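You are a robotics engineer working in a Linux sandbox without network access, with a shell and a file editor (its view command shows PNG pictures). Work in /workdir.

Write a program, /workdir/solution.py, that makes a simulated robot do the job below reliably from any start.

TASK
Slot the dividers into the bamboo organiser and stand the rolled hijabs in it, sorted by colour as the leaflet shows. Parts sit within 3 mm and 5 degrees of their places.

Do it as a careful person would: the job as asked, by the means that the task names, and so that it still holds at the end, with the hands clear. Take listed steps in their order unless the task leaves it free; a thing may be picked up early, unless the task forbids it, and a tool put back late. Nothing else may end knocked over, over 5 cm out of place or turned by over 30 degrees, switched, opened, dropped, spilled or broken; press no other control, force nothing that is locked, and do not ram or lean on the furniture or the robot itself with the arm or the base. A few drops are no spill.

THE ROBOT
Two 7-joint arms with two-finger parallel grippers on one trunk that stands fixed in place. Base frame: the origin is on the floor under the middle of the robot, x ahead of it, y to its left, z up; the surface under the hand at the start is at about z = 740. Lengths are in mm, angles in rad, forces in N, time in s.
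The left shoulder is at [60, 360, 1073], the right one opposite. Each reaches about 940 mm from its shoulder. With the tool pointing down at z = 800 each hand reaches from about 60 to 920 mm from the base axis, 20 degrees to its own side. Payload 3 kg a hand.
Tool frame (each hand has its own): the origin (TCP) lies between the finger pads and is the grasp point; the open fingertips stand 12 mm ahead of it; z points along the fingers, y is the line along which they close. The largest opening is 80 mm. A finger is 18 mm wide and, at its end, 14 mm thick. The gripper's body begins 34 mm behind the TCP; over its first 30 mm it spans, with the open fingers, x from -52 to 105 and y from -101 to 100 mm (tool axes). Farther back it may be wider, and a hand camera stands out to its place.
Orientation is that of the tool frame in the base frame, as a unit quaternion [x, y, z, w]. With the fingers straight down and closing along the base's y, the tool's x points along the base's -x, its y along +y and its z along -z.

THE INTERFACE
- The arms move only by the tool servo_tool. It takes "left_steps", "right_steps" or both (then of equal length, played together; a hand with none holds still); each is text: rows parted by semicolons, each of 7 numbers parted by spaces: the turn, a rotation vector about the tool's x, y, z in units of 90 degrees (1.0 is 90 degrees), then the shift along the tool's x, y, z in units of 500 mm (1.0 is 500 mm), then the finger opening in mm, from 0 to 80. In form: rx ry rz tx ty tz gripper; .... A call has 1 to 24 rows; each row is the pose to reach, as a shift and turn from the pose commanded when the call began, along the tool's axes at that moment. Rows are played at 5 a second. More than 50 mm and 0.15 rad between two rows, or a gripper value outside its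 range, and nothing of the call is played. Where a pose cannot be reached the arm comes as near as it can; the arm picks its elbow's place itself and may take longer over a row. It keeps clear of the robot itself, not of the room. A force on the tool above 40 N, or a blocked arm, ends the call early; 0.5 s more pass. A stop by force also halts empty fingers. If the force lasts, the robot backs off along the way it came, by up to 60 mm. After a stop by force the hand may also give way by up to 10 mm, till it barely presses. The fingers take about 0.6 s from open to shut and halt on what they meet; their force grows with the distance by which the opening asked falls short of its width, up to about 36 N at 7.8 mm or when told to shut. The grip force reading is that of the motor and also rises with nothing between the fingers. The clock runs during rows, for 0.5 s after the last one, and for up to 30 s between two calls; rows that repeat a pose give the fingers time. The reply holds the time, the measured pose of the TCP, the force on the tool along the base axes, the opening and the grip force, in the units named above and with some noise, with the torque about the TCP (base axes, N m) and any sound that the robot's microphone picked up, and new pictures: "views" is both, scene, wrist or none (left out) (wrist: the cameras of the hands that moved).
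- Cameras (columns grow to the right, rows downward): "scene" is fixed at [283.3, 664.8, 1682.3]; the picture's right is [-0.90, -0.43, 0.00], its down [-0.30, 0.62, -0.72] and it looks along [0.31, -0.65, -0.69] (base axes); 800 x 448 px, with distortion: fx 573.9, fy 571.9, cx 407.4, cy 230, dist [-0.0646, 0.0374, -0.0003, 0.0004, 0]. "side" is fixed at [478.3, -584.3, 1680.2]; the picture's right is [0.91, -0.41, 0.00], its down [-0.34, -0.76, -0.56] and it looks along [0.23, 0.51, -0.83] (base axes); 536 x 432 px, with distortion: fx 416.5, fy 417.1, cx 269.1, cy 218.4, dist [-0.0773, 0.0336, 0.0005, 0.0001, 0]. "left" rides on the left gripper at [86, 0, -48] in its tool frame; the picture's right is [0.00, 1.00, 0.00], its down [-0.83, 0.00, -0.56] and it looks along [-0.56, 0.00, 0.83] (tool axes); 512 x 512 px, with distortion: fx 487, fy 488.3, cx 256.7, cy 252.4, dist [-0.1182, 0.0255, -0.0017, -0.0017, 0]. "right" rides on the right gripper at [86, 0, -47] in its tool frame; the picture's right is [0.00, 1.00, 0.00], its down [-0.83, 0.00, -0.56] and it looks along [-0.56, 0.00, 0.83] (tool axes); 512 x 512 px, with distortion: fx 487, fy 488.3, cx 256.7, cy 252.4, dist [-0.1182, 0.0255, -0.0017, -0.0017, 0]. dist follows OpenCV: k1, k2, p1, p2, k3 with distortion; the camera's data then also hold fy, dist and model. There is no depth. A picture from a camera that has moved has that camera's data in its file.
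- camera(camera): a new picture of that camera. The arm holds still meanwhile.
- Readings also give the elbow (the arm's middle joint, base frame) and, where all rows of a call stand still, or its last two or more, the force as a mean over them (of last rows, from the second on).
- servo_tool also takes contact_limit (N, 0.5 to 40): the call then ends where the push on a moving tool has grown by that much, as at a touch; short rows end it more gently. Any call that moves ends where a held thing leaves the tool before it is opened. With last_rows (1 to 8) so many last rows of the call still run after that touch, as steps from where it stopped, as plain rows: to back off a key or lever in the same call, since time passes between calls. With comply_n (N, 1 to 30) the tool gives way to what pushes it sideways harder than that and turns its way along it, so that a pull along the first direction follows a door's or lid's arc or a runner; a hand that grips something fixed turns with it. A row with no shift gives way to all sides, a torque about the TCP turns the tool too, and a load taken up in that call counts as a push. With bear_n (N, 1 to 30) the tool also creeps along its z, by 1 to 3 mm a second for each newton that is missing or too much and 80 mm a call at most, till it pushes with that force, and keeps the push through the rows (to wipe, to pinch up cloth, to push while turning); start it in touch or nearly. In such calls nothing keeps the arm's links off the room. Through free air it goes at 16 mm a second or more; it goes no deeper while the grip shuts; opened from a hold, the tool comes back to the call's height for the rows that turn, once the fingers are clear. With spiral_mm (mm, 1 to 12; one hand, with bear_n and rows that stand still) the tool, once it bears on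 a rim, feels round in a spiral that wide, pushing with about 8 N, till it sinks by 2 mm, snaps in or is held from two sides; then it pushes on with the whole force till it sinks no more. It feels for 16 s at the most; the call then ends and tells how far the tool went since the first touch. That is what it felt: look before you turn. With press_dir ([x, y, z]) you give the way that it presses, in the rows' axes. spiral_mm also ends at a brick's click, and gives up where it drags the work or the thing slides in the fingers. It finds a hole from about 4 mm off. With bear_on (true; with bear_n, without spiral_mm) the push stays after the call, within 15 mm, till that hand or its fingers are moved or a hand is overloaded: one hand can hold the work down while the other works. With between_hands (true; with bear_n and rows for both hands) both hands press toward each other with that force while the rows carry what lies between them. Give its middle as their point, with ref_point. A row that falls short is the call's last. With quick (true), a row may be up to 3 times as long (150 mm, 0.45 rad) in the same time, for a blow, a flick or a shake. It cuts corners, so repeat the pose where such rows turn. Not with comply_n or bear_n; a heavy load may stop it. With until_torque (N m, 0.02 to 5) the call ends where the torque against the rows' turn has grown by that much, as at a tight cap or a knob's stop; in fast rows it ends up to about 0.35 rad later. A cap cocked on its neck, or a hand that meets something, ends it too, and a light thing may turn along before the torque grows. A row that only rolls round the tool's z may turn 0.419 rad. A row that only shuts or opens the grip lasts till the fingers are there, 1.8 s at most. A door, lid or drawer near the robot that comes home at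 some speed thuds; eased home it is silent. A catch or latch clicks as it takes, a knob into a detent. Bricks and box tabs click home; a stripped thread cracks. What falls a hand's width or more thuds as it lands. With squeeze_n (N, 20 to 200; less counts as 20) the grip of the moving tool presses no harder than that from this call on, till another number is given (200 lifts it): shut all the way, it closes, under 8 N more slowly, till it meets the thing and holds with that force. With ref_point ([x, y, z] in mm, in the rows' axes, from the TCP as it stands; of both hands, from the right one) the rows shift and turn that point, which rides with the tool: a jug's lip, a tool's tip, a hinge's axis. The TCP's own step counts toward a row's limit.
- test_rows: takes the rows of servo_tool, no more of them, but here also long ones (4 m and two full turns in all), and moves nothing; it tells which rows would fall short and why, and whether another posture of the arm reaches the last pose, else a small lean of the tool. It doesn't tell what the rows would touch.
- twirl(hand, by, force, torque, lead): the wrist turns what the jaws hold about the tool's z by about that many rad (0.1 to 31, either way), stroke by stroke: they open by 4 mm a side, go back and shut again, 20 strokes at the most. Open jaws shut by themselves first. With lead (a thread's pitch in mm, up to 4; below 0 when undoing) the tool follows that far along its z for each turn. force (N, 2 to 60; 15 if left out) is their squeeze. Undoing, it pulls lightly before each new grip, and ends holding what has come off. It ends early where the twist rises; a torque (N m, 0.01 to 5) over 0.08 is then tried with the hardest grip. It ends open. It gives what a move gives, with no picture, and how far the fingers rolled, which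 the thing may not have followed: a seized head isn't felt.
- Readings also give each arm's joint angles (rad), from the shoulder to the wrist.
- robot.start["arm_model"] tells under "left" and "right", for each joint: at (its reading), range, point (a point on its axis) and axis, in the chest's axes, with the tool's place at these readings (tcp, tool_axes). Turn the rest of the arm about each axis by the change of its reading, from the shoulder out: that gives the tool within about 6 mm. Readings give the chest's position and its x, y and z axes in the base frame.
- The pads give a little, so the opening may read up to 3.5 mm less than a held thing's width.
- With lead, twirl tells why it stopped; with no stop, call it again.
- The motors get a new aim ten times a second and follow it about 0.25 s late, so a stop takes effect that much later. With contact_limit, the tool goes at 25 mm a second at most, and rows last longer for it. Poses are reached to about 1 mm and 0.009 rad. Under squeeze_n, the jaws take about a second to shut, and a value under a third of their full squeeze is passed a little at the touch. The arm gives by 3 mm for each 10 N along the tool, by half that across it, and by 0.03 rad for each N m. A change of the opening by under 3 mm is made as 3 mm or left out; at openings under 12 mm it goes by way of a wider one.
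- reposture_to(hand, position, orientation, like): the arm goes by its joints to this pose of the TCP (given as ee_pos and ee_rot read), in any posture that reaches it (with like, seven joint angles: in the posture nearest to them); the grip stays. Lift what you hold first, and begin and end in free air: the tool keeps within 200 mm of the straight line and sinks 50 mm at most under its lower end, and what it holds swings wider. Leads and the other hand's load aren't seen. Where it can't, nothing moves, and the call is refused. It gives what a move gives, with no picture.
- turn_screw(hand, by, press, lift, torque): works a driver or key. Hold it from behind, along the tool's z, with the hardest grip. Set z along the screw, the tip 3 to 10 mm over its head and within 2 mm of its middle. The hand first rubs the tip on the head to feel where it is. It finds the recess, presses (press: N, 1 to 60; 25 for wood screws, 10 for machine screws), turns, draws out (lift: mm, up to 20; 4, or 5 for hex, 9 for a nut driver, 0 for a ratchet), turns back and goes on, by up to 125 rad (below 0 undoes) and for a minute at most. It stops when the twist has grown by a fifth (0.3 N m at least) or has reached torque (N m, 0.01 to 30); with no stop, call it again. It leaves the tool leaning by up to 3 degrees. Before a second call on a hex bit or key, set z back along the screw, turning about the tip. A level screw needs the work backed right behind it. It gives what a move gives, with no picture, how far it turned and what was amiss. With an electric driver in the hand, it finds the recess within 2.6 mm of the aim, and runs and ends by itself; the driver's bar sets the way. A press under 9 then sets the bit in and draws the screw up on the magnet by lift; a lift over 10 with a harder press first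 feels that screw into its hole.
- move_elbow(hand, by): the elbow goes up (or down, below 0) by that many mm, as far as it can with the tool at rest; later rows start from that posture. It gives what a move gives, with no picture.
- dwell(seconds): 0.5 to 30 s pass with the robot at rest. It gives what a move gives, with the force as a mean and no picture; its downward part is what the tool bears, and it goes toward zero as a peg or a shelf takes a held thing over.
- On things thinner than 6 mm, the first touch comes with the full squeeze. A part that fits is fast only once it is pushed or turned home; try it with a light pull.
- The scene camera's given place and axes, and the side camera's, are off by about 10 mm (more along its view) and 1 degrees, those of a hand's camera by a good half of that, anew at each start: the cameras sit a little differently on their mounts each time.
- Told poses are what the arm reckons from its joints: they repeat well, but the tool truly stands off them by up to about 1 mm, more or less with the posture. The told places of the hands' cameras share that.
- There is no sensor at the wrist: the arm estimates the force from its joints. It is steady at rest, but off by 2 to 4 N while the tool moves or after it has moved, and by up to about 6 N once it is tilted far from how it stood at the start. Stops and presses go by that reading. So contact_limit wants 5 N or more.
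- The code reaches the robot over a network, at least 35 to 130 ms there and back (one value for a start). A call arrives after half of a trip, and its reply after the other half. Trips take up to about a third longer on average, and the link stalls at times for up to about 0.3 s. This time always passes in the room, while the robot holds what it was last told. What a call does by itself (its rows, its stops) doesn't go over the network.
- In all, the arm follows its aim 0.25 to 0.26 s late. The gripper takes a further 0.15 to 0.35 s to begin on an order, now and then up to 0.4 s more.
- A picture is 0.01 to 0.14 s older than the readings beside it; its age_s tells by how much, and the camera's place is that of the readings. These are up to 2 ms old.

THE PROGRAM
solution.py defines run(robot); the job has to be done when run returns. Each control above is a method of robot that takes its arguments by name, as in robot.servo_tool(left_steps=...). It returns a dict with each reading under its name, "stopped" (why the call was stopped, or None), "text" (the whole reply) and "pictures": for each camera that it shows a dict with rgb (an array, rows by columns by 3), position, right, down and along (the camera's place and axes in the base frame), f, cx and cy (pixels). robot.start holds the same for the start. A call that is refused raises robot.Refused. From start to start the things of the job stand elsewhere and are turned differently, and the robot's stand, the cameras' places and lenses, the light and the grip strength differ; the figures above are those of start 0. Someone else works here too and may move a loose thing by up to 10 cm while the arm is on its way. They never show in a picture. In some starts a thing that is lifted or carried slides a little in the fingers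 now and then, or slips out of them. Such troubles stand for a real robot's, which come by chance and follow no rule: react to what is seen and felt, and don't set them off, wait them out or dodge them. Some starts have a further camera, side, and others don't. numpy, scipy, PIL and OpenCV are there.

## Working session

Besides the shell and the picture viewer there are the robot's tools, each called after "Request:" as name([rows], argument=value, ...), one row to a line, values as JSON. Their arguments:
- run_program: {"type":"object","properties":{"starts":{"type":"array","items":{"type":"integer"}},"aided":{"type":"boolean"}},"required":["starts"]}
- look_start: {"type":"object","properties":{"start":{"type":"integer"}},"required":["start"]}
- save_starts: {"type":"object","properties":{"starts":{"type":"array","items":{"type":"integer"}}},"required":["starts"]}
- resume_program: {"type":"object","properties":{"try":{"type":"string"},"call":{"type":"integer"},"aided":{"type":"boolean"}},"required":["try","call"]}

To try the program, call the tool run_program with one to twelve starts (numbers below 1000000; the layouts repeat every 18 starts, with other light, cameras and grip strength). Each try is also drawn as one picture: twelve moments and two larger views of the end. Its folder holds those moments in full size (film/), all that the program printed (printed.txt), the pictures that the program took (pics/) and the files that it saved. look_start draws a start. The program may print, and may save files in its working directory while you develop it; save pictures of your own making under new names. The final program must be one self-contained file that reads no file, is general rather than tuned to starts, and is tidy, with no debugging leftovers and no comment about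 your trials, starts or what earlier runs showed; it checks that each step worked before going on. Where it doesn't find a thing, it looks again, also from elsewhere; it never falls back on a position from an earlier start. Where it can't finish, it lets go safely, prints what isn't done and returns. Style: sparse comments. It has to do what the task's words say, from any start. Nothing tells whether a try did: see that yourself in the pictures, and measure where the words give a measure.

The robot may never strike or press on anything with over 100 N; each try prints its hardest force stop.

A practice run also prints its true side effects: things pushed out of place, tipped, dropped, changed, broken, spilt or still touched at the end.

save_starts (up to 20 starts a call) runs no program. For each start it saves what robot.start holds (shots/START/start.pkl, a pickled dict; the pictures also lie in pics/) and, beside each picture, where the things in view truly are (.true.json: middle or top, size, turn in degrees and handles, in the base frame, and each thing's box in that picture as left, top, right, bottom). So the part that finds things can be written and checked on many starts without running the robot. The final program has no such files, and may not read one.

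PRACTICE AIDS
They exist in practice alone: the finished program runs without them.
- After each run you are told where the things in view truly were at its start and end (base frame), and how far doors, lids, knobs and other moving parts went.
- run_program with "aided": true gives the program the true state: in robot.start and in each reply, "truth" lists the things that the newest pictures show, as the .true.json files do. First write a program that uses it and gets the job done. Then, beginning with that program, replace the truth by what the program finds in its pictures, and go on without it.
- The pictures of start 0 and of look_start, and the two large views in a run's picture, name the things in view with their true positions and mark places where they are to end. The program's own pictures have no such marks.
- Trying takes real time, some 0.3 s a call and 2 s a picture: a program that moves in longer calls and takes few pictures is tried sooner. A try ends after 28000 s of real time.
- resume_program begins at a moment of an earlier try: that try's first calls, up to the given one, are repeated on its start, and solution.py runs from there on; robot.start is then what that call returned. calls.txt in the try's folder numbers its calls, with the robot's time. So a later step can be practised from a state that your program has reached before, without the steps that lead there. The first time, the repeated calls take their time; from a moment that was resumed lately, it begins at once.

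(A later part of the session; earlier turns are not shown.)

```bash
cd /workdir; cat dev/p0_geom.py dev/p1_vision.py
```

```text
"""Slots the dividers into the bamboo organiser and stands the rolled hijabs in it by colour."""
import itertools

import cv2
import numpy as np
from scipy import ndimage
from scipy.optimize import least_squares, linear_sum_assignment
from scipy.spatial.transform import Rotation

TABLE = 740.0
TRAY_HALF = np.array([134.0, 102.0, 32.0])
WALL, FLOOR = 6.0, 5.0
RIM = TABLE + 2 * TRAY_HALF[2]
LONG_HALF = np.array([127.0, 2.0, 29.0])
SHORT_HALF = np.array([95.0, 2.0, 29.0])
ROLL_HALF = np.array([24.0, 24.0, 46.0])
RACK_HALF, RIB_HALF = (77.0, 15.0, 6.0), (7.0, 15.0, 18.0)
LEAFLET_HALF = 210.0
LONG_GROOVES = (32.0, -32.0)
SHORT_GROOVES = (-64.0, 0.0, 64.0)
SPIRAL_PITCH = 5.8
SPIRAL_BIAS = np.array([0.0, 0.55, 0.0])
TRAVEL = 950.0

# The leaflet's plan, from the back row to the row by the label, each from left to right.
PLAN = (('green', 'teal', 'blue', 'purple'),
        ('yellow', 'orange', 'red', 'pink'),
        ('white', 'tan', 'brown', 'black'))
COLOURS = {'green': (88, 110, 66), 'teal': (49, 99, 97), 'blue': (46, 59, 92), 'purple': (98, 67, 105),
           'yellow': (184, 149, 52), 'orange': (135, 70, 38), 'red': (122, 44, 48), 'pink': (155, 106, 112),
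           'white': (182, 179, 172), 'tan': (167, 141, 107), 'brown': (85, 59, 44), 'black': (48, 47, 47)}


# ---------------------------------------------------------------- geometry

def shift(x=0.0, y=0.0, z=0.0):
    T = np.eye(4)
    T[:3, 3] = x, y, z
    return T


def turn(axis, degrees):
    i, j = {'x': (1, 2), 'y': (2, 0), 'z': (0, 1)}[axis]
    c, s = np.cos(np.radians(degrees)), np.sin(np.radians(degrees))
    T = np.eye(4)
    T[i, i], T[i, j], T[j, i], T[j, j] = c, -s, s, c
    return T


def twist(v):
    T = shift(*v[:3])
    T[:3, :3] = cv2.Rodrigues(np.array(v[3:], float))[0]
    return T


def untwist(T):
    return np.r_[T[:3, 3], Rotation.from_matrix(T[:3, :3]).as_rotvec()]


def inv(T):
    return np.linalg.inv(T)


def carry(T, points):
    return np.asarray(points, float) @ T[:3, :3].T + T[:3, 3]


def unit(v):
    return v / np.maximum(np.linalg.norm(v, axis=-1, keepdims=True), 1e-9)


def heading(T):
    return np.degrees(np.arctan2(T[1, 0], T[0, 0]))


def wrap(degrees, period=360.0):
    return (degrees + period / 2) % period - period / 2


def raised(pose, by):
    return shift(z=by) @ pose


def at_height(pose, z):
    return raised(pose, z - pose[2, 3])


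def backed(pose, by):
    return pose @ shift(z=-by)


def slant(pose):
    """How far a tool is from pointing straight down, in degrees."""
    return np.degrees(np.arccos(np.clip(-pose[2, 2], -1, 1)))


def apart(A, B):
    """Distance in mm and angle in degrees between two poses."""
    v = untwist(inv(A) @ B)
    return np.linalg.norm(v[:3]), np.degrees(np.linalg.norm(v[3:]))


class Solid:
    """A box, or a cylinder about its z, with its origin in the middle."""

    def __init__(self, pose, half, is_round=False):
        self.pose, self.half, self.is_round = pose, np.array(half, float), is_round

    @property
    def at(self):
        return self.pose[:3, 3]

    @property
    def lowest(self):
        return self.at[2] - np.abs(self.pose[2, :3]) @ self.half

    def distance(self, points):
        p = np.abs(carry(inv(self.pose), points))
        if self.is_round:
            p = np.stack([np.hypot(p[..., 0], p[..., 1]), p[..., 2]], -1)
        d = p - self.half[-p.shape[-1]:]
        return np.linalg.norm(np.maximum(d, 0), axis=-1) + np.minimum(d.max(-1), 0)

    def hides(self, eye, points, grow=0.0):
        return self.entry(eye, points, grow) < 1

    def entry(self, eye, points, grow=0.0):
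        """The share of the way from the eye to each point at which this is met; inf if it isn't."""
        back = inv(self.pose)
        start = carry(back, eye)
        ray = carry(back, points) - start + 1e-9
        half = self.half + grow
        a, b = (-half - start) / ray, (half - start) / ray
        enter, leave = np.minimum(a, b), np.maximum(a, b)
        if self.is_round:
            square = (ray[:, :2] ** 2).sum(1)
            middle = -(ray[:, :2] @ start[:2]) / square
            gap = middle ** 2 - (start[:2] @ start[:2] - half[0] ** 2) / square
            root = np.where(gap > 0, np.sqrt(np.abs(gap)), -1.0)
            enter[:, 0], leave[:, 0] = middle - root, middle + root
        first = np.maximum(enter.max(1), 0)
        return np.where(first < leave.min(1), first, np.inf)


def clearance(points, solids):
    return min([points[:, 2].min() - TABLE] + [solid.distance(points).min() for solid in solids])


def along_lines(lines, spacing):
    """Points and tangents spread over line segments."""
    points, tangents = [], []
    for a, b in np.asarray(lines, float):
        n = max(2, int(np.linalg.norm(b - a) / spacing))
        points.append(a + (b - a) * ((np.arange(n) + 0.5) / n)[:, None])
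        tangents.append(np.tile(unit(b - a), (n, 1)))
    return np.vstack(points), np.vstack(tangents)


# ---------------------------------------------------------------- pictures

class View:
    """A picture with its camera's place, as told and as corrected."""

    def __init__(self, picture):
        self.rgb = np.asarray(picture['rgb'], np.float32)
        self.focal = np.array([picture['f'], picture.get('fy', picture['f'])])
        self.centre = np.array([picture['cx'], picture['cy']])
        self.dist = np.array(picture.get('dist', np.zeros(5)), float)
        self.told = shift(*picture['position'])
        axes = np.array([picture['right'], picture['down'], picture['along']]).T
        self.told[:3, :3] = Rotation.from_matrix(axes).as_matrix()
        self.pose = self.told
        self.blockers = []

    @property
    def eye(self):
        return self.pose[:3, 3]

    def project(self, points, pose=None):
        pose = self.pose if pose is None else pose
        q = (np.asarray(points, float) - pose[:3, 3]) @ pose[:3, :3]
        depth = np.maximum(q[..., 2], 1e-3)
        x, y = np.clip(q[..., 0] / depth, -1.2, 1.2), np.clip(q[..., 1] / depth, -1.2, 1.2)
        k1, k2, p1, p2, k3 = self.dist
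        r = x * x + y * y
        bent = [x * k + 2 * p1 * x * y + p2 * (r + 2 * x * x),
                y * k + 2 * p2 * x * y + p1 * (r + 2 * y * y)]
        return np.stack(bent, -1) * self.focal + self.centre

    def rays(self, pixels):
        K = np.array([[self.focal[0], 0, self.centre[0]], [0, self.focal[1], self.centre[1]], [0, 0, 1]])
        flat = cv2.undistortPoints(np.array(pixels, float).reshape(-1, 1, 2), K, self.dist).reshape(-1, 2)
        return unit(np.c_[flat, np.ones(len(flat))] @ self.pose[:3, :3].T)

    def on_level(self, pixels, z):
        rays = self.rays(pixels)
        return self.eye + rays * (z - self.eye[2]) / np.minimum(rays[:, 2:], -0.2)

    def inside(self, pixels, border=3):
        size = np.array(self.rgb.shape[1::-1])
        return ((pixels >= border) & (pixels <= size - 1 - border)).all(-1)

    def sees(self, points, others=(), border=6):
        points = np.atleast_2d(points)
        seen = self.inside(self.project(points), border)
        for solid in [*self.blockers, *others]:
            seen &= ~solid.hides(self.eye, points, 1.5)
        return seen

    def sample(self, pixels, image=None):
        image = self.rgb if image is None else image
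        flat = np.asarray(pixels, np.float32).reshape(len(pixels), -1, 2)
        values = cv2.remap(image, flat[..., 0], flat[..., 1], cv2.INTER_LINEAR, borderMode=cv2.BORDER_REPLICATE)
        return values.reshape(np.shape(pixels)[:-1] + image.shape[2:])

    def flatten(self, plane, xs, ys):
        """The picture redrawn on a plane's grid (rows follow ys), and where it has data."""
        x, y = np.meshgrid(xs, ys)
        points = carry(plane, np.stack([x, y, 0 * x], -1))
        pixels = self.project(points)
        valid = self.inside(pixels)
        for solid in self.blockers:
            valid[valid] = ~solid.hides(self.eye, points[valid], 1.5)
        return self.sample(pixels), valid

    def normals(self, points, tangents):
        pixels = self.project(points)
        along = unit(self.project(points + 0.2 * tangents) - pixels)
        return pixels, np.stack([-along[:, 1], along[:, 0]], -1)

    def edge_profiles(self, pixels, normals, reach):
        """Edge strength at half-pixel steps across each of the given edge points."""
        steps = np.arange(-reach - 2.5, reach + 2.6, 0.5)
        sideways = np.stack([normals[:, 1], -normals[:, 0]], -1)
        grid = (pixels[:, None, None] + steps[:, None, None] * normals[:, None, None]
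                + np.arange(-2, 3)[:, None] * sideways[:, None, None])
        colour = self.sample(grid).mean(2)
        slope = ndimage.gaussian_filter1d(colour, 1.3, axis=1, order=1)
        level = ndimage.gaussian_filter1d(colour.mean(2), 4, axis=1)
        return steps[5:-5], (np.linalg.norm(slope, axis=2) * 100 / (level + 40))[:, 5:-5]

    def find_edges(self, points, tangents, reach):
        """For each model point: the edge's pixel, its normal, and whether one was found."""
        pixels, normals = self.normals(points, tangents)
        steps, strength = self.edge_profiles(pixels, normals, reach)
        inner = strength[:, 1:-1]
        peaks = (inner >= strength[:, :-2]) & (inner > strength[:, 2:]) & (inner > 1.2)
        merit = np.where(peaks, np.sqrt(inner) * np.exp(-(steps[1:-1] / reach) ** 2), 0)
        rows, best = np.arange(len(points)), merit.argmax(1) + 1
        a, b, c = (strength[rows, best + k] for k in (-1, 0, 1))
        offset = steps[best] + 0.25 * np.clip((a - c) / np.minimum(a - 2 * b + c, -1e-6), -1, 1)
        return pixels + offset[:, None] * normals, normals, merit.max(1) > 0


# ---------------------------------------------------------------- the things

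class Tray(Solid):
    """x runs along the rows and the label is on the -y wall."""

    def __init__(self, pose, dividers=()):
        super().__init__(pose, TRAY_HALF)
        self.dividers = list(dividers)

    def edges(self, eye):
        hx, hy, hz = TRAY_HALF
        lines = []
        for s, inset in itertools.product((-1, 1), (0, WALL)):
            lines += [[(9 - hx, s * (hy - inset), hz), (hx - 9, s * (hy - inset), hz)],
                      [(s * (hx - inset), 9 - hy, hz), (s * (hx - inset), hy - 9, hz)]]
        return along_lines(lines, 5)

    def parts(self):
        hx, hy, hz = TRAY_HALF
        boxes = [(shift(0, s * (hy - WALL / 2)), (hx, WALL / 2, hz)) for s in (-1, 1)]
        boxes += [(shift(s * (hx - WALL / 2)), (WALL / 2, hy, hz)) for s in (-1, 1)]
        boxes += [(shift(z=FLOOR / 2 - hz), (hx, hy, FLOOR / 2))]
        return [Solid(self.pose @ place, half) for place, half in boxes + self.dividers]

    def covers(self, point, margin=0.0):
        return bool((np.abs(carry(inv(self.pose), point)[:2]) < TRAY_HALF[:2] + margin).all())


class Divider(Solid):
    """x runs along it; a long one has its notches on top, a short one below."""

    def __init__(self, pose, is_long):
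        super().__init__(pose, LONG_HALF if is_long else SHORT_HALF)
        self.is_long, self.racked = is_long, False
        self.notches = sorted(SHORT_GROOVES if is_long else LONG_GROOVES)
        self.notched_edge = 1 if is_long else -1

    def face(self):
        """Points spread over its middle plane."""
        return carry(self.pose, self.half * list(itertools.product(np.linspace(-1, 1, 21), [0], (-1, 0, 1))))

    def edges(self, eye):
        hx, hy, hz = self.half
        eye = carry(inv(self.pose), eye)
        near = hy if eye[1] > 0 else -hy
        lines = []
        for edge, y in itertools.product((-1, 1), (-hy, hy)):
            cuts = [-hx - 2, *(self.notches if edge == self.notched_edge else ()), hx + 2]
            if edge * eye[2] > hz or (y == near and abs(eye[1]) > 15):
                lines += [[(a + 6, y, edge * hz), (b - 6, y, edge * hz)] for a, b in zip(cuts, cuts[1:])]
        points, tangents = along_lines(lines or [[(-hx, near, 0), (hx, near, 0)]], 5)
        if abs(eye[1]) > 25:
            lines = [[(x, near, 5 - hz), (x, near, hz - 3)] for x in (-hx, hx)]
            lines += [[(n + x, near, self.notched_edge), (n + x, near, self.notched_edge * (hz - 5))]
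                      for n in self.notches for x in (-2.5, 2.5)]
            more = along_lines(lines, 3)
        else:
            ends = [-hx, hx] + [n + x for n in self.notches for x in (-4.7, 4.7) if self.is_long]
            more = along_lines([[(x, -0.9, hz), (x, 0.9, hz)] for x in ends], 0.3)
        return np.vstack([points, more[0]]), np.vstack([tangents, more[1]])


class Roll(Solid):
    def __init__(self, pose):
        super().__init__(pose, ROLL_HALF, True)
        self.shades, self.trail, self.colour, self.seen_in = [], [], None, 0

    @property
    def top(self):
        return carry(self.pose, (0, 0, ROLL_HALF[2]))

    @property
    def stands(self):
        """Whether it has been seen from several sides at one place, as only a standing roll is."""
        return len(self.trail) > 1 and np.ptp(self.trail, axis=0).max() < 6

    def edges(self, eye):
        """Its outline and the two edges of its band."""
        eye = carry(inv(self.pose), eye)
        facing = np.arctan2(eye[1], eye[0])
        half_seen = np.arccos(24 / max(np.hypot(*eye[:2]), 25))
        rims = [(23.3 * np.cos(a), 23.3 * np.sin(a)) for a in (facing - half_seen, facing + half_seen)]
        parts = [along_lines([[(*rim, 6 * s), (*rim, 42 * s)] for rim in rims for s in (-1, 1)], 3)]
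        for radius, z in ((22.8, -45.5), (24.3, -2.4), (24.3, 2.4), (22.8, 45.5)):
            reach = np.pi if abs(z) > 40 and eye[2] / z > 1 else 0.85 * half_seen
            a = facing + span(reach, 0.13)
            c, s = np.cos(a), np.sin(a)
            parts.append((np.c_[radius * c, radius * s, z + 0 * a], np.c_[-s, c, 0 * a]))
        return tuple(np.vstack(part) for part in zip(*parts))


# ---------------------------------------------------------------- fitting edges

class Leaflet(Solid):
    """The slab behind the leaflet's leaning face, which runs on to both sides."""

    def __init__(self, pose):
        super().__init__(pose, (50, 1000, 400))

    def parts(self):
        """The leaflet itself and, past the gap at each of its ends, the unknown."""
        flanks = [Solid(self.pose @ shift(y=s * (LEAFLET_HALF + 550)), (50, 400, 400)) for s in (-1, 1)]
        return [Solid(self.pose, (50, LEAFLET_HALF + 8, 400))] + flanks


def visible_edges(view, thing, others):
    points, tangents = thing.edges(view.eye)
    seen = view.sees(carry(thing.pose, points), others)
    return points[seen], tangents[seen]


def search_edges(views, thing, ranges, others=()):
    """Moves the thing to the best of a grid of small offsets; ranges: {twist index: values}."""
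    offsets = np.array(list(itertools.product(*ranges.values())), np.float32)
    score = np.zeros(len(offsets))
    for view in views:
        points, tangents = visible_edges(view, thing, others)
< truncated lines 373-375 >
....pose[:3, :3].T)
        slopes = [((view.project(carry(thing.pose @ twist(np.eye(6)[k] * 1e-3), points)) - pixels)
                   * normals).sum(1) * 1e3 for k in ranges]
        moved = offsets @ np.array(slopes, np.float32)
        reach = min(np.ceil(np.abs(moved).max()), 120)
        strength = np.sqrt(np.minimum(view.edge_profiles(pixels, normals, reach)[1], 6))
        index = np.clip(np.rint(2 * (moved + reach)), 0, strength.shape[1] - 1).astype(np.int32)
        score += strength[np.arange(len(points)), index].sum(1)
    score *= 1 - 0.015 * ((offsets / (np.abs(offsets).max(0) + 1e-9)) ** 2).sum(1)
    step = np.zeros(6)
    step[list(ranges)] = offsets[score.argmax()]
    thing.pose = thing.pose @ twist(step)


def match_edges(view, thing, others, reach):
    points, tangents = visible_edges(view, thing, others)
    if not len(points):
        return points, np.zeros((0, 2)), np.zeros((0, 2)), np.zeros(0, bool)
    return (points, *view.find_edges(carry(thing.pose, points), tangents @ thing.pose[:3, :3].T, reach))


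def edge_gaps(view, pose, match, camera=None):
    points, pixels, normals, found = match
    return ((view.project(carry(pose, points), camera) - pixels) * normals).sum(1)[found]


def tempered(gaps):
    """Residuals whose squares give little weight to outliers."""
    return np.sign(gaps) * np.sqrt(np.log1p(gaps ** 2))


def fit_edges(views, thing, slack, others=(), reaches=(3.5, 2.5)):
    """Refines the thing's pose; slack is its leeway per twist index (0: fixed).

    Returns the share of its visible outline that the pictures bear out, and how much was visible."""
    slack = np.array(slack, float)
    first, x = thing.pose, np.zeros(6)
    for reach in reaches:
        matches = [match_edges(view, thing, others, reach) for view in views]

        def gaps(x):
            return np.concatenate([edge_gaps(v, first @ twist(x * slack), m) for v, m in zip(views, matches)])

        x = least_squares(lambda x: np.r_[tempered(gaps(x) / 0.6), x], x, max_nfev=25).x
        thing.pose = first @ twist(x * slack)
    visible = sum(len(m[0]) for m in matches)
    return (np.abs(gaps(x)) < 1.2).sum() / max(visible, 1), visible


def span(half, step):
    return np.arange(-round(half / step), round(half / step) + 1) * step


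FLAT = (5, 5, 0, 0, 0, 0.05)


def calibrate(whole, partial, tray):
    """Where a hand's camera truly sits, from views of the whole tray and of parts of it.

    Also gives the least share of the rim that agrees in a view of the whole."""
    views = whole + partial
    copies = [Tray(tray.pose) for _ in views]

    def poses(x):
        return tray.pose @ twist([x[0], x[1], 0, 0, 0, x[2] / 100]), twist(x[3:] * [5, 5, 7, 0.009, 0.009, 0.009])

    def gaps(x):
        pose, mount = poses(x)
        seen = np.concatenate([edge_gaps(v, pose, m, v.told @ mount) for v, m in zip(views, matches)])
        return np.r_[tempered(seen), 1.5 * x[3:]]

    x = np.zeros(9)
    for wide, used in ((15, whole), (6, views), (3, views)):
        grid = span(wide, wide / 10)
        for view, copy in zip(used, copies):
            search_edges([view], copy, {0: grid, 1: grid, 2: grid[::2] * (view in whole),
                                        5: span(wide / 500, wide / 1500)})
            fit_edges([view], copy, (3, 3, 3, 0.004, 0.004, 0.02))
        matches = [match_edges(view, copy, (), 2.5) for view, copy in zip(used, copies)]
        x = least_squares(gaps, x).x
        pose, mount = poses(x)
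        for view, copy in zip(views, copies):
            view.pose, copy.pose = view.told @ mount, pose
    tray.pose = pose
    return mount, min((np.abs(edge_gaps(v, pose, m)) < 2).sum() / max(len(m[0]), 1) for v, m in zip(whole, matches))


# ---------------------------------------------------------------- finding things

def yellowness(rgb):
    return np.log((rgb[..., 0] + rgb[..., 1]) / 2 + 8) - np.log(rgb[..., 2] + 8)


def edge_vectors(rgb, blur):
    """A picture's edges as doubled-angle vectors, which near length 1 where they are strong."""
    level = cv2.GaussianBlur(np.log(rgb + 30), (0, 0), blur)
    gx, gy = cv2.Sobel(level, cv2.CV_32F, 1, 0), cv2.Sobel(level, cv2.CV_32F, 0, 1)
    field = np.dstack([(gx * gx - gy * gy).sum(2), (2 * gx * gy).sum(2)])
    size = np.sqrt(np.linalg.norm(field, axis=2, keepdims=True)) + 1e-6
    return field / size / (size + 0.5)


def edge_field(views, xs, ys, blur, weight=lambda flat: 1):
    """The edges at the rim's height, averaged over the views."""
    total, count = np.zeros((len(ys), len(xs), 2), np.float32), np.zeros((len(ys), len(xs)), np.float32)
    for view in views:
        flat, valid = view.flatten(shift(z=RIM), xs, ys)
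        total += edge_vectors(flat, blur) * (valid * weight(flat))[..., None]
        count += valid
    return total / np.maximum(count, 1.5 if len(views) > 1 else 1)[..., None]


def scan_lines(field, res, yaws, lines):
    """Best score and heading at each grid point for a pattern of (axis, along, across, half length, weight)."""
    h, w = field.shape[:2]
    size = int(np.hypot(h, w))
    best, best_yaw = np.full((h, w), -1, np.float32), np.zeros((h, w), np.float32)
    for yaw in yaws:
        M = cv2.getRotationMatrix2D((w / 2, h / 2), float(yaw), 1)
        M[:, 2] += (size - w) / 2, (size - h) / 2
        double = np.radians(2 * yaw)
        turned = cv2.warpAffine(field @ np.float32([-np.cos(double), -np.sin(double)]), M, (size, size))
        score, sums = np.zeros_like(turned), {}
        for axis, along, across, half, weight in lines:
            if (axis, half) not in sums:
                n = 2 * int(half / res) + 1
                sums[axis, half] = cv2.blur(turned, (1, n) if axis else (n, 1)) * (-1 if axis else 1)
            move = (along, across) if axis else (across, along)
            score += weight * np.roll(sums[axis, half], [-int(round(v / res)) for v in move], (0, 1))
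        score = cv2.warpAffine(score, M, (w, h), flags=cv2.INTER_LINEAR | cv2.WARP_INVERSE_MAP)
        best_yaw[score > best] = yaw
        best = np.maximum(best, score)
    return best, best_yaw


def find_tray(views):
    xs, ys = np.arange(200, 1000, 3.0), np.arange(-500, 500, 3.0)

    def wood(flat):
        return np.clip(3 * (cv2.dilate(yellowness(flat), np.ones((3, 3))) - 0.3), 0.1, 1)

    hx, hy = TRAY_HALF[:2] - WALL / 2
    lines = [(0, 0, s * hy, hx, 0.25) for s in (-1, 1)] + [(1, 0, s * hx, hy, 0.25) for s in (-1, 1)]
    field = cv2.GaussianBlur(edge_field(views, xs, ys, 0.5, wood), (0, 0), 1)
    score, yaw = scan_lines(field, xs[1] - xs[0], np.arange(0, 180, 1.5), lines)
    i, j = np.unravel_index(score.argmax(), score.shape)
    return Tray(shift(xs[j], ys[i], TABLE + TRAY_HALF[2]) @ turn('z', yaw[i, j])), score[i, j]


def label_evidence(views, tray, others):
    """For the -y and the +y wall: how unlike bamboo the label's place is; None where unseen."""
    evidence = []
    for half_turn in (0, 180):
        wall = tray.pose @ turn('z', half_turn) @ shift(0, -TRAY_HALF[1] - 1, 3)
        patches = [carry(wall, [(x, 0, z) for x in xs for z in (-6, -3, 0, 3, 6)])
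                   for xs in (range(-30, 31, 4), [*range(-90, -50, 4), *range(50, 90, 4)])]
        values = []
        for view in views:
            facing = unit(view.eye - wall[:3, 3]) @ -wall[:3, 1]
            seen = [p[view.sees(p, others)] for p in patches]
            if facing > 0.15 and min(map(len, seen)) > 25:
                label, beside = (np.median(yellowness(view.sample(view.project(p)))) for p in seen)
                values.append(beside - label)
        evidence.append(np.median(values) if values else None)
    return evidence


def guess_racked(views, is_long, taken):
    """Likely poses of dividers that stand across the table, by their top edges and then their whole outlines."""
    xs, ys = np.arange(560, 1000, 1.0), np.arange(-480, 480, 1.0)
    model = Divider(np.eye(4), is_long)
    half = model.half[0]
    field = edge_field(views, xs, ys, 0.6)
    grid = np.stack([*np.meshgrid(xs, ys), np.full(field.shape[:2], RIM - 5)], -1)
    for solid in taken:
        field[solid.distance(grid) < 12] = 0
    lines = [(0, 0, s * 2, half - 2, 0.5) for s in (-1, 1)] + [(0, 0, s * 6, half - 2, -0.15) for s in (-1, 1)]
    lines += [(0, e * (half + 8), s * 2, 6, -0.05) for s in (-1, 1) for e in (-1, 1)]
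    score, yaw = scan_lines(field, xs[1] - xs[0], np.arange(55, 126, 1.0), lines)
    peaks = np.argwhere(score == ndimage.maximum_filter(score, (31, 3)))
    fields = [cv2.GaussianBlur(edge_vectors(view.rgb, 0.8), (0, 0), 1) for view in views]
    guesses = []
    for i, j in sorted(peaks, key=lambda peak: -score[tuple(peak)])[:120]:
        pose = shift(xs[j], ys[i], RIM - model.half[2]) @ turn('z', yaw[i, j])
        slides, support = span(30, 1), 0
        for view, edges in zip(views, fields):
            points, tangents = model.edges(carry(inv(pose), view.eye))
            points = carry(pose, points + slides[:, None, None] * (1, 0, 0))
            support += edge_support(view, edges, points, tangents @ pose[:3, :3].T).mean(1)
        guesses.append((support.max(), pose @ shift(slides[support.argmax()])))
    return sorted(guesses, key=lambda guess: -guess[0])


def find_racked(views, is_long, taken, others):
    """Dividers of one kind that stand across the table, clear of the taken places, the nearest first."""
    guesses, found = guess_racked(views, is_long, taken), []
    for _ in range(3):
        fits = []
        for pose in [p for _, p in guesses if all(d.distance(p[:3, 3]) > 20 for d in found)][:8]:
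            divider = Divider(pose, is_long)
            search_edges(views, divider, {0: span(8, 1), 1: span(3, 0.5), 5: span(0.02, 0.01)}, others + found)
            share, visible = fit_edges(views, divider, FLAT, others + found)
            ends = carry(divider.pose, divider.half * [(-1, 0, 1), (1, 0, 1)])
            whole = np.any([view.inside(view.project(ends)) for view in views], 0).all()
            if share > 0.77 and visible > 80 and whole:
                fits.append((share * visible ** 0.5, divider))
        if not fits:
            break
        found.append(max(fits, key=lambda fit: fit[0])[1])
        found[-1].racked = True
    return sorted(found, key=lambda divider: divider.at[0])


def fit_top_edge(view, divider, leeway, others):
    """Moves a divider sideways to where a view from above its edge shows it; gives what fit_edges does."""
    search_edges([view], divider, {1: span(leeway, 0.5), 5: span(leeway / 300, 0.005)}, others)
    return fit_edges([view], divider, (0, 5, 0, 0, 0, 0.05), others)


def spiral_match(flat, res):
    """How well each pixel of a flattened picture does as the middle of a roll's spiral."""
    grey = np.log(flat.mean(2) + 6)
    ripple = cv2.GaussianBlur(grey, (0, 0), 0.5 / res) - cv2.GaussianBlur(grey, (0, 0), 2.0 / res)
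    typical = np.sqrt(cv2.GaussianBlur(ripple ** 2, (0, 0), 3.0 / res))
    ripple /= typical + 0.002
    x, y = np.meshgrid(span(20, res), span(20, res))
    radius = np.hypot(x, y)
    disc = (radius < 19.5) & (radius > 2)
    phase = 2 * np.pi * radius / SPIRAL_PITCH - np.arctan2(y, x)
    parts = [cv2.filter2D(ripple, -1, (disc * wave(phase) / disc.sum()).astype(np.float32))
             for wave in (np.cos, np.sin)]
    return np.hypot(*parts) * np.sqrt(2)


def shade(rgb):
    level = np.log(np.asarray(rgb, float) + 8)
    mean = level.mean(-1, keepdims=True)
    return np.concatenate([level - mean, mean / 4], -1)


def find_tops(view, z):
    """The spirals of standing rolls at about this height: (position, shade)."""
    corners = view.on_level([(0, 0), (511, 0), (0, 511), (511, 511)], z)[:, :2]
    low, high = np.clip([corners.min(0), corners.max(0)], view.eye[:2] - 450, view.eye[:2] + 450)
    res = 0.5 if view.eye[2] - z < 160 else 1.0
    xs, ys = (np.arange(a - 20, b + 20, res) for a, b in zip(low, high))
    flat, valid = view.flatten(shift(z=z), xs, ys)
    n = int(15 / res)
    whole = ndimage.distance_transform_edt(np.pad(valid, 1))[1:-1, 1:-1] > n + 1
    match = spiral_match(flat, res)
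    tops = []
    for i, j in np.argwhere((match == cv2.dilate(match, np.ones((3 * n, 3 * n)))) & (match * whole > 0.45)):
        near = match[i - 1:i + 2, j - 1:j + 2]
        di, dj = (0.5 * (a - c) / min(a - 2 * b + c, -1e-6) for a, b, c in (near[:, 1], near[1]))
        patch = flat[i - n:i + n + 1, j - n:j + n + 1].reshape(-1, 3)
        tops.append(((xs[j] + dj * res, ys[i] + di * res, z) - SPIRAL_BIAS, shade(patch.mean(0))))
    return tops


def find_leaflet(pairs):
    """The leaflet's leaning face as a slab, from its print seen in pairs of views."""
    sift, points = cv2.SIFT_create(1500), []
    for a, b in pairs:
        (keys_a, desc_a), (keys_b, desc_b) = (sift.detectAndCompute(v.rgb.mean(2).astype(np.uint8), None)
                                              for v in (a, b))
        if min(len(keys_a), len(keys_b)) < 2:
            continue
        for m, n in cv2.BFMatcher().knnMatch(desc_a, desc_b, 2):
            if m.distance < 0.75 * n.distance:
                rays = np.c_[a.rays(keys_a[m.queryIdx].pt)[0], -b.rays(keys_b[m.trainIdx].pt)[0]]
                depth = np.linalg.lstsq(rays, b.eye - a.eye, rcond=None)[0]
                if np.linalg.norm(rays @ depth - b.eye + a.eye) < 2 and -rays[:, 0] @ rays[:, 1] < 0.99:
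                    points.append(a.eye + depth[0] * rays[:, 0])
    points = np.array(points).reshape(-1, 3)
    points = points[(points[:, 2] > TABLE + 10) & (np.abs(points[:, 0] - 950) < 250)]
    if len(points) < 20:
        return None
    design = np.c_[np.ones(len(points)), points[:, 1], points[:, 2] - TABLE]
    best, random = np.zeros(len(points), bool), np.random.default_rng(0)
    for _ in range(400):
        three = random.choice(len(points), 3, replace=False)
        plane = np.linalg.lstsq(design[three], points[three, 0], rcond=None)[0]
        near = np.abs(design @ plane - points[:, 0]) < 2.5
        if abs(plane[1]) < 0.6 and 0.1 < plane[2] < 1.2 and near.sum() > best.sum():
            best = near
    if best.sum() < 20:
        return None
    foot, sideways, back = np.linalg.lstsq(design[best], points[best, 0], rcond=None)[0]
    pose = (shift(foot, 0, TABLE) @ turn('z', -np.degrees(np.arctan(sideways)))
            @ turn('y', np.degrees(np.arctan(back / np.hypot(1, sideways)))) @ shift(50))
    return Leaflet(pose @ shift(y=leaflet_middle(sum(pairs, []), pose @ shift(-50))))


def leaflet_middle(views, face):
    """How far along its face's y the middle of the white sheet lies."""
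    ys = span(600, 2.0)
    flats = [view.flatten(face @ turn('z', 90) @ turn('x', 90), ys, np.arange(16.0, 110, 2)) for view in views]
    light = np.array([np.percentile(flat.min(2) * valid, 92, axis=0) for flat, valid in flats])
    white = np.max(light / (np.percentile(light, 95, axis=1, keepdims=True) + 1), 0)
    return ys[np.argmax(ndimage.uniform_filter1d(np.minimum(white, 0.85), int(LEAFLET_HALF)))]
```

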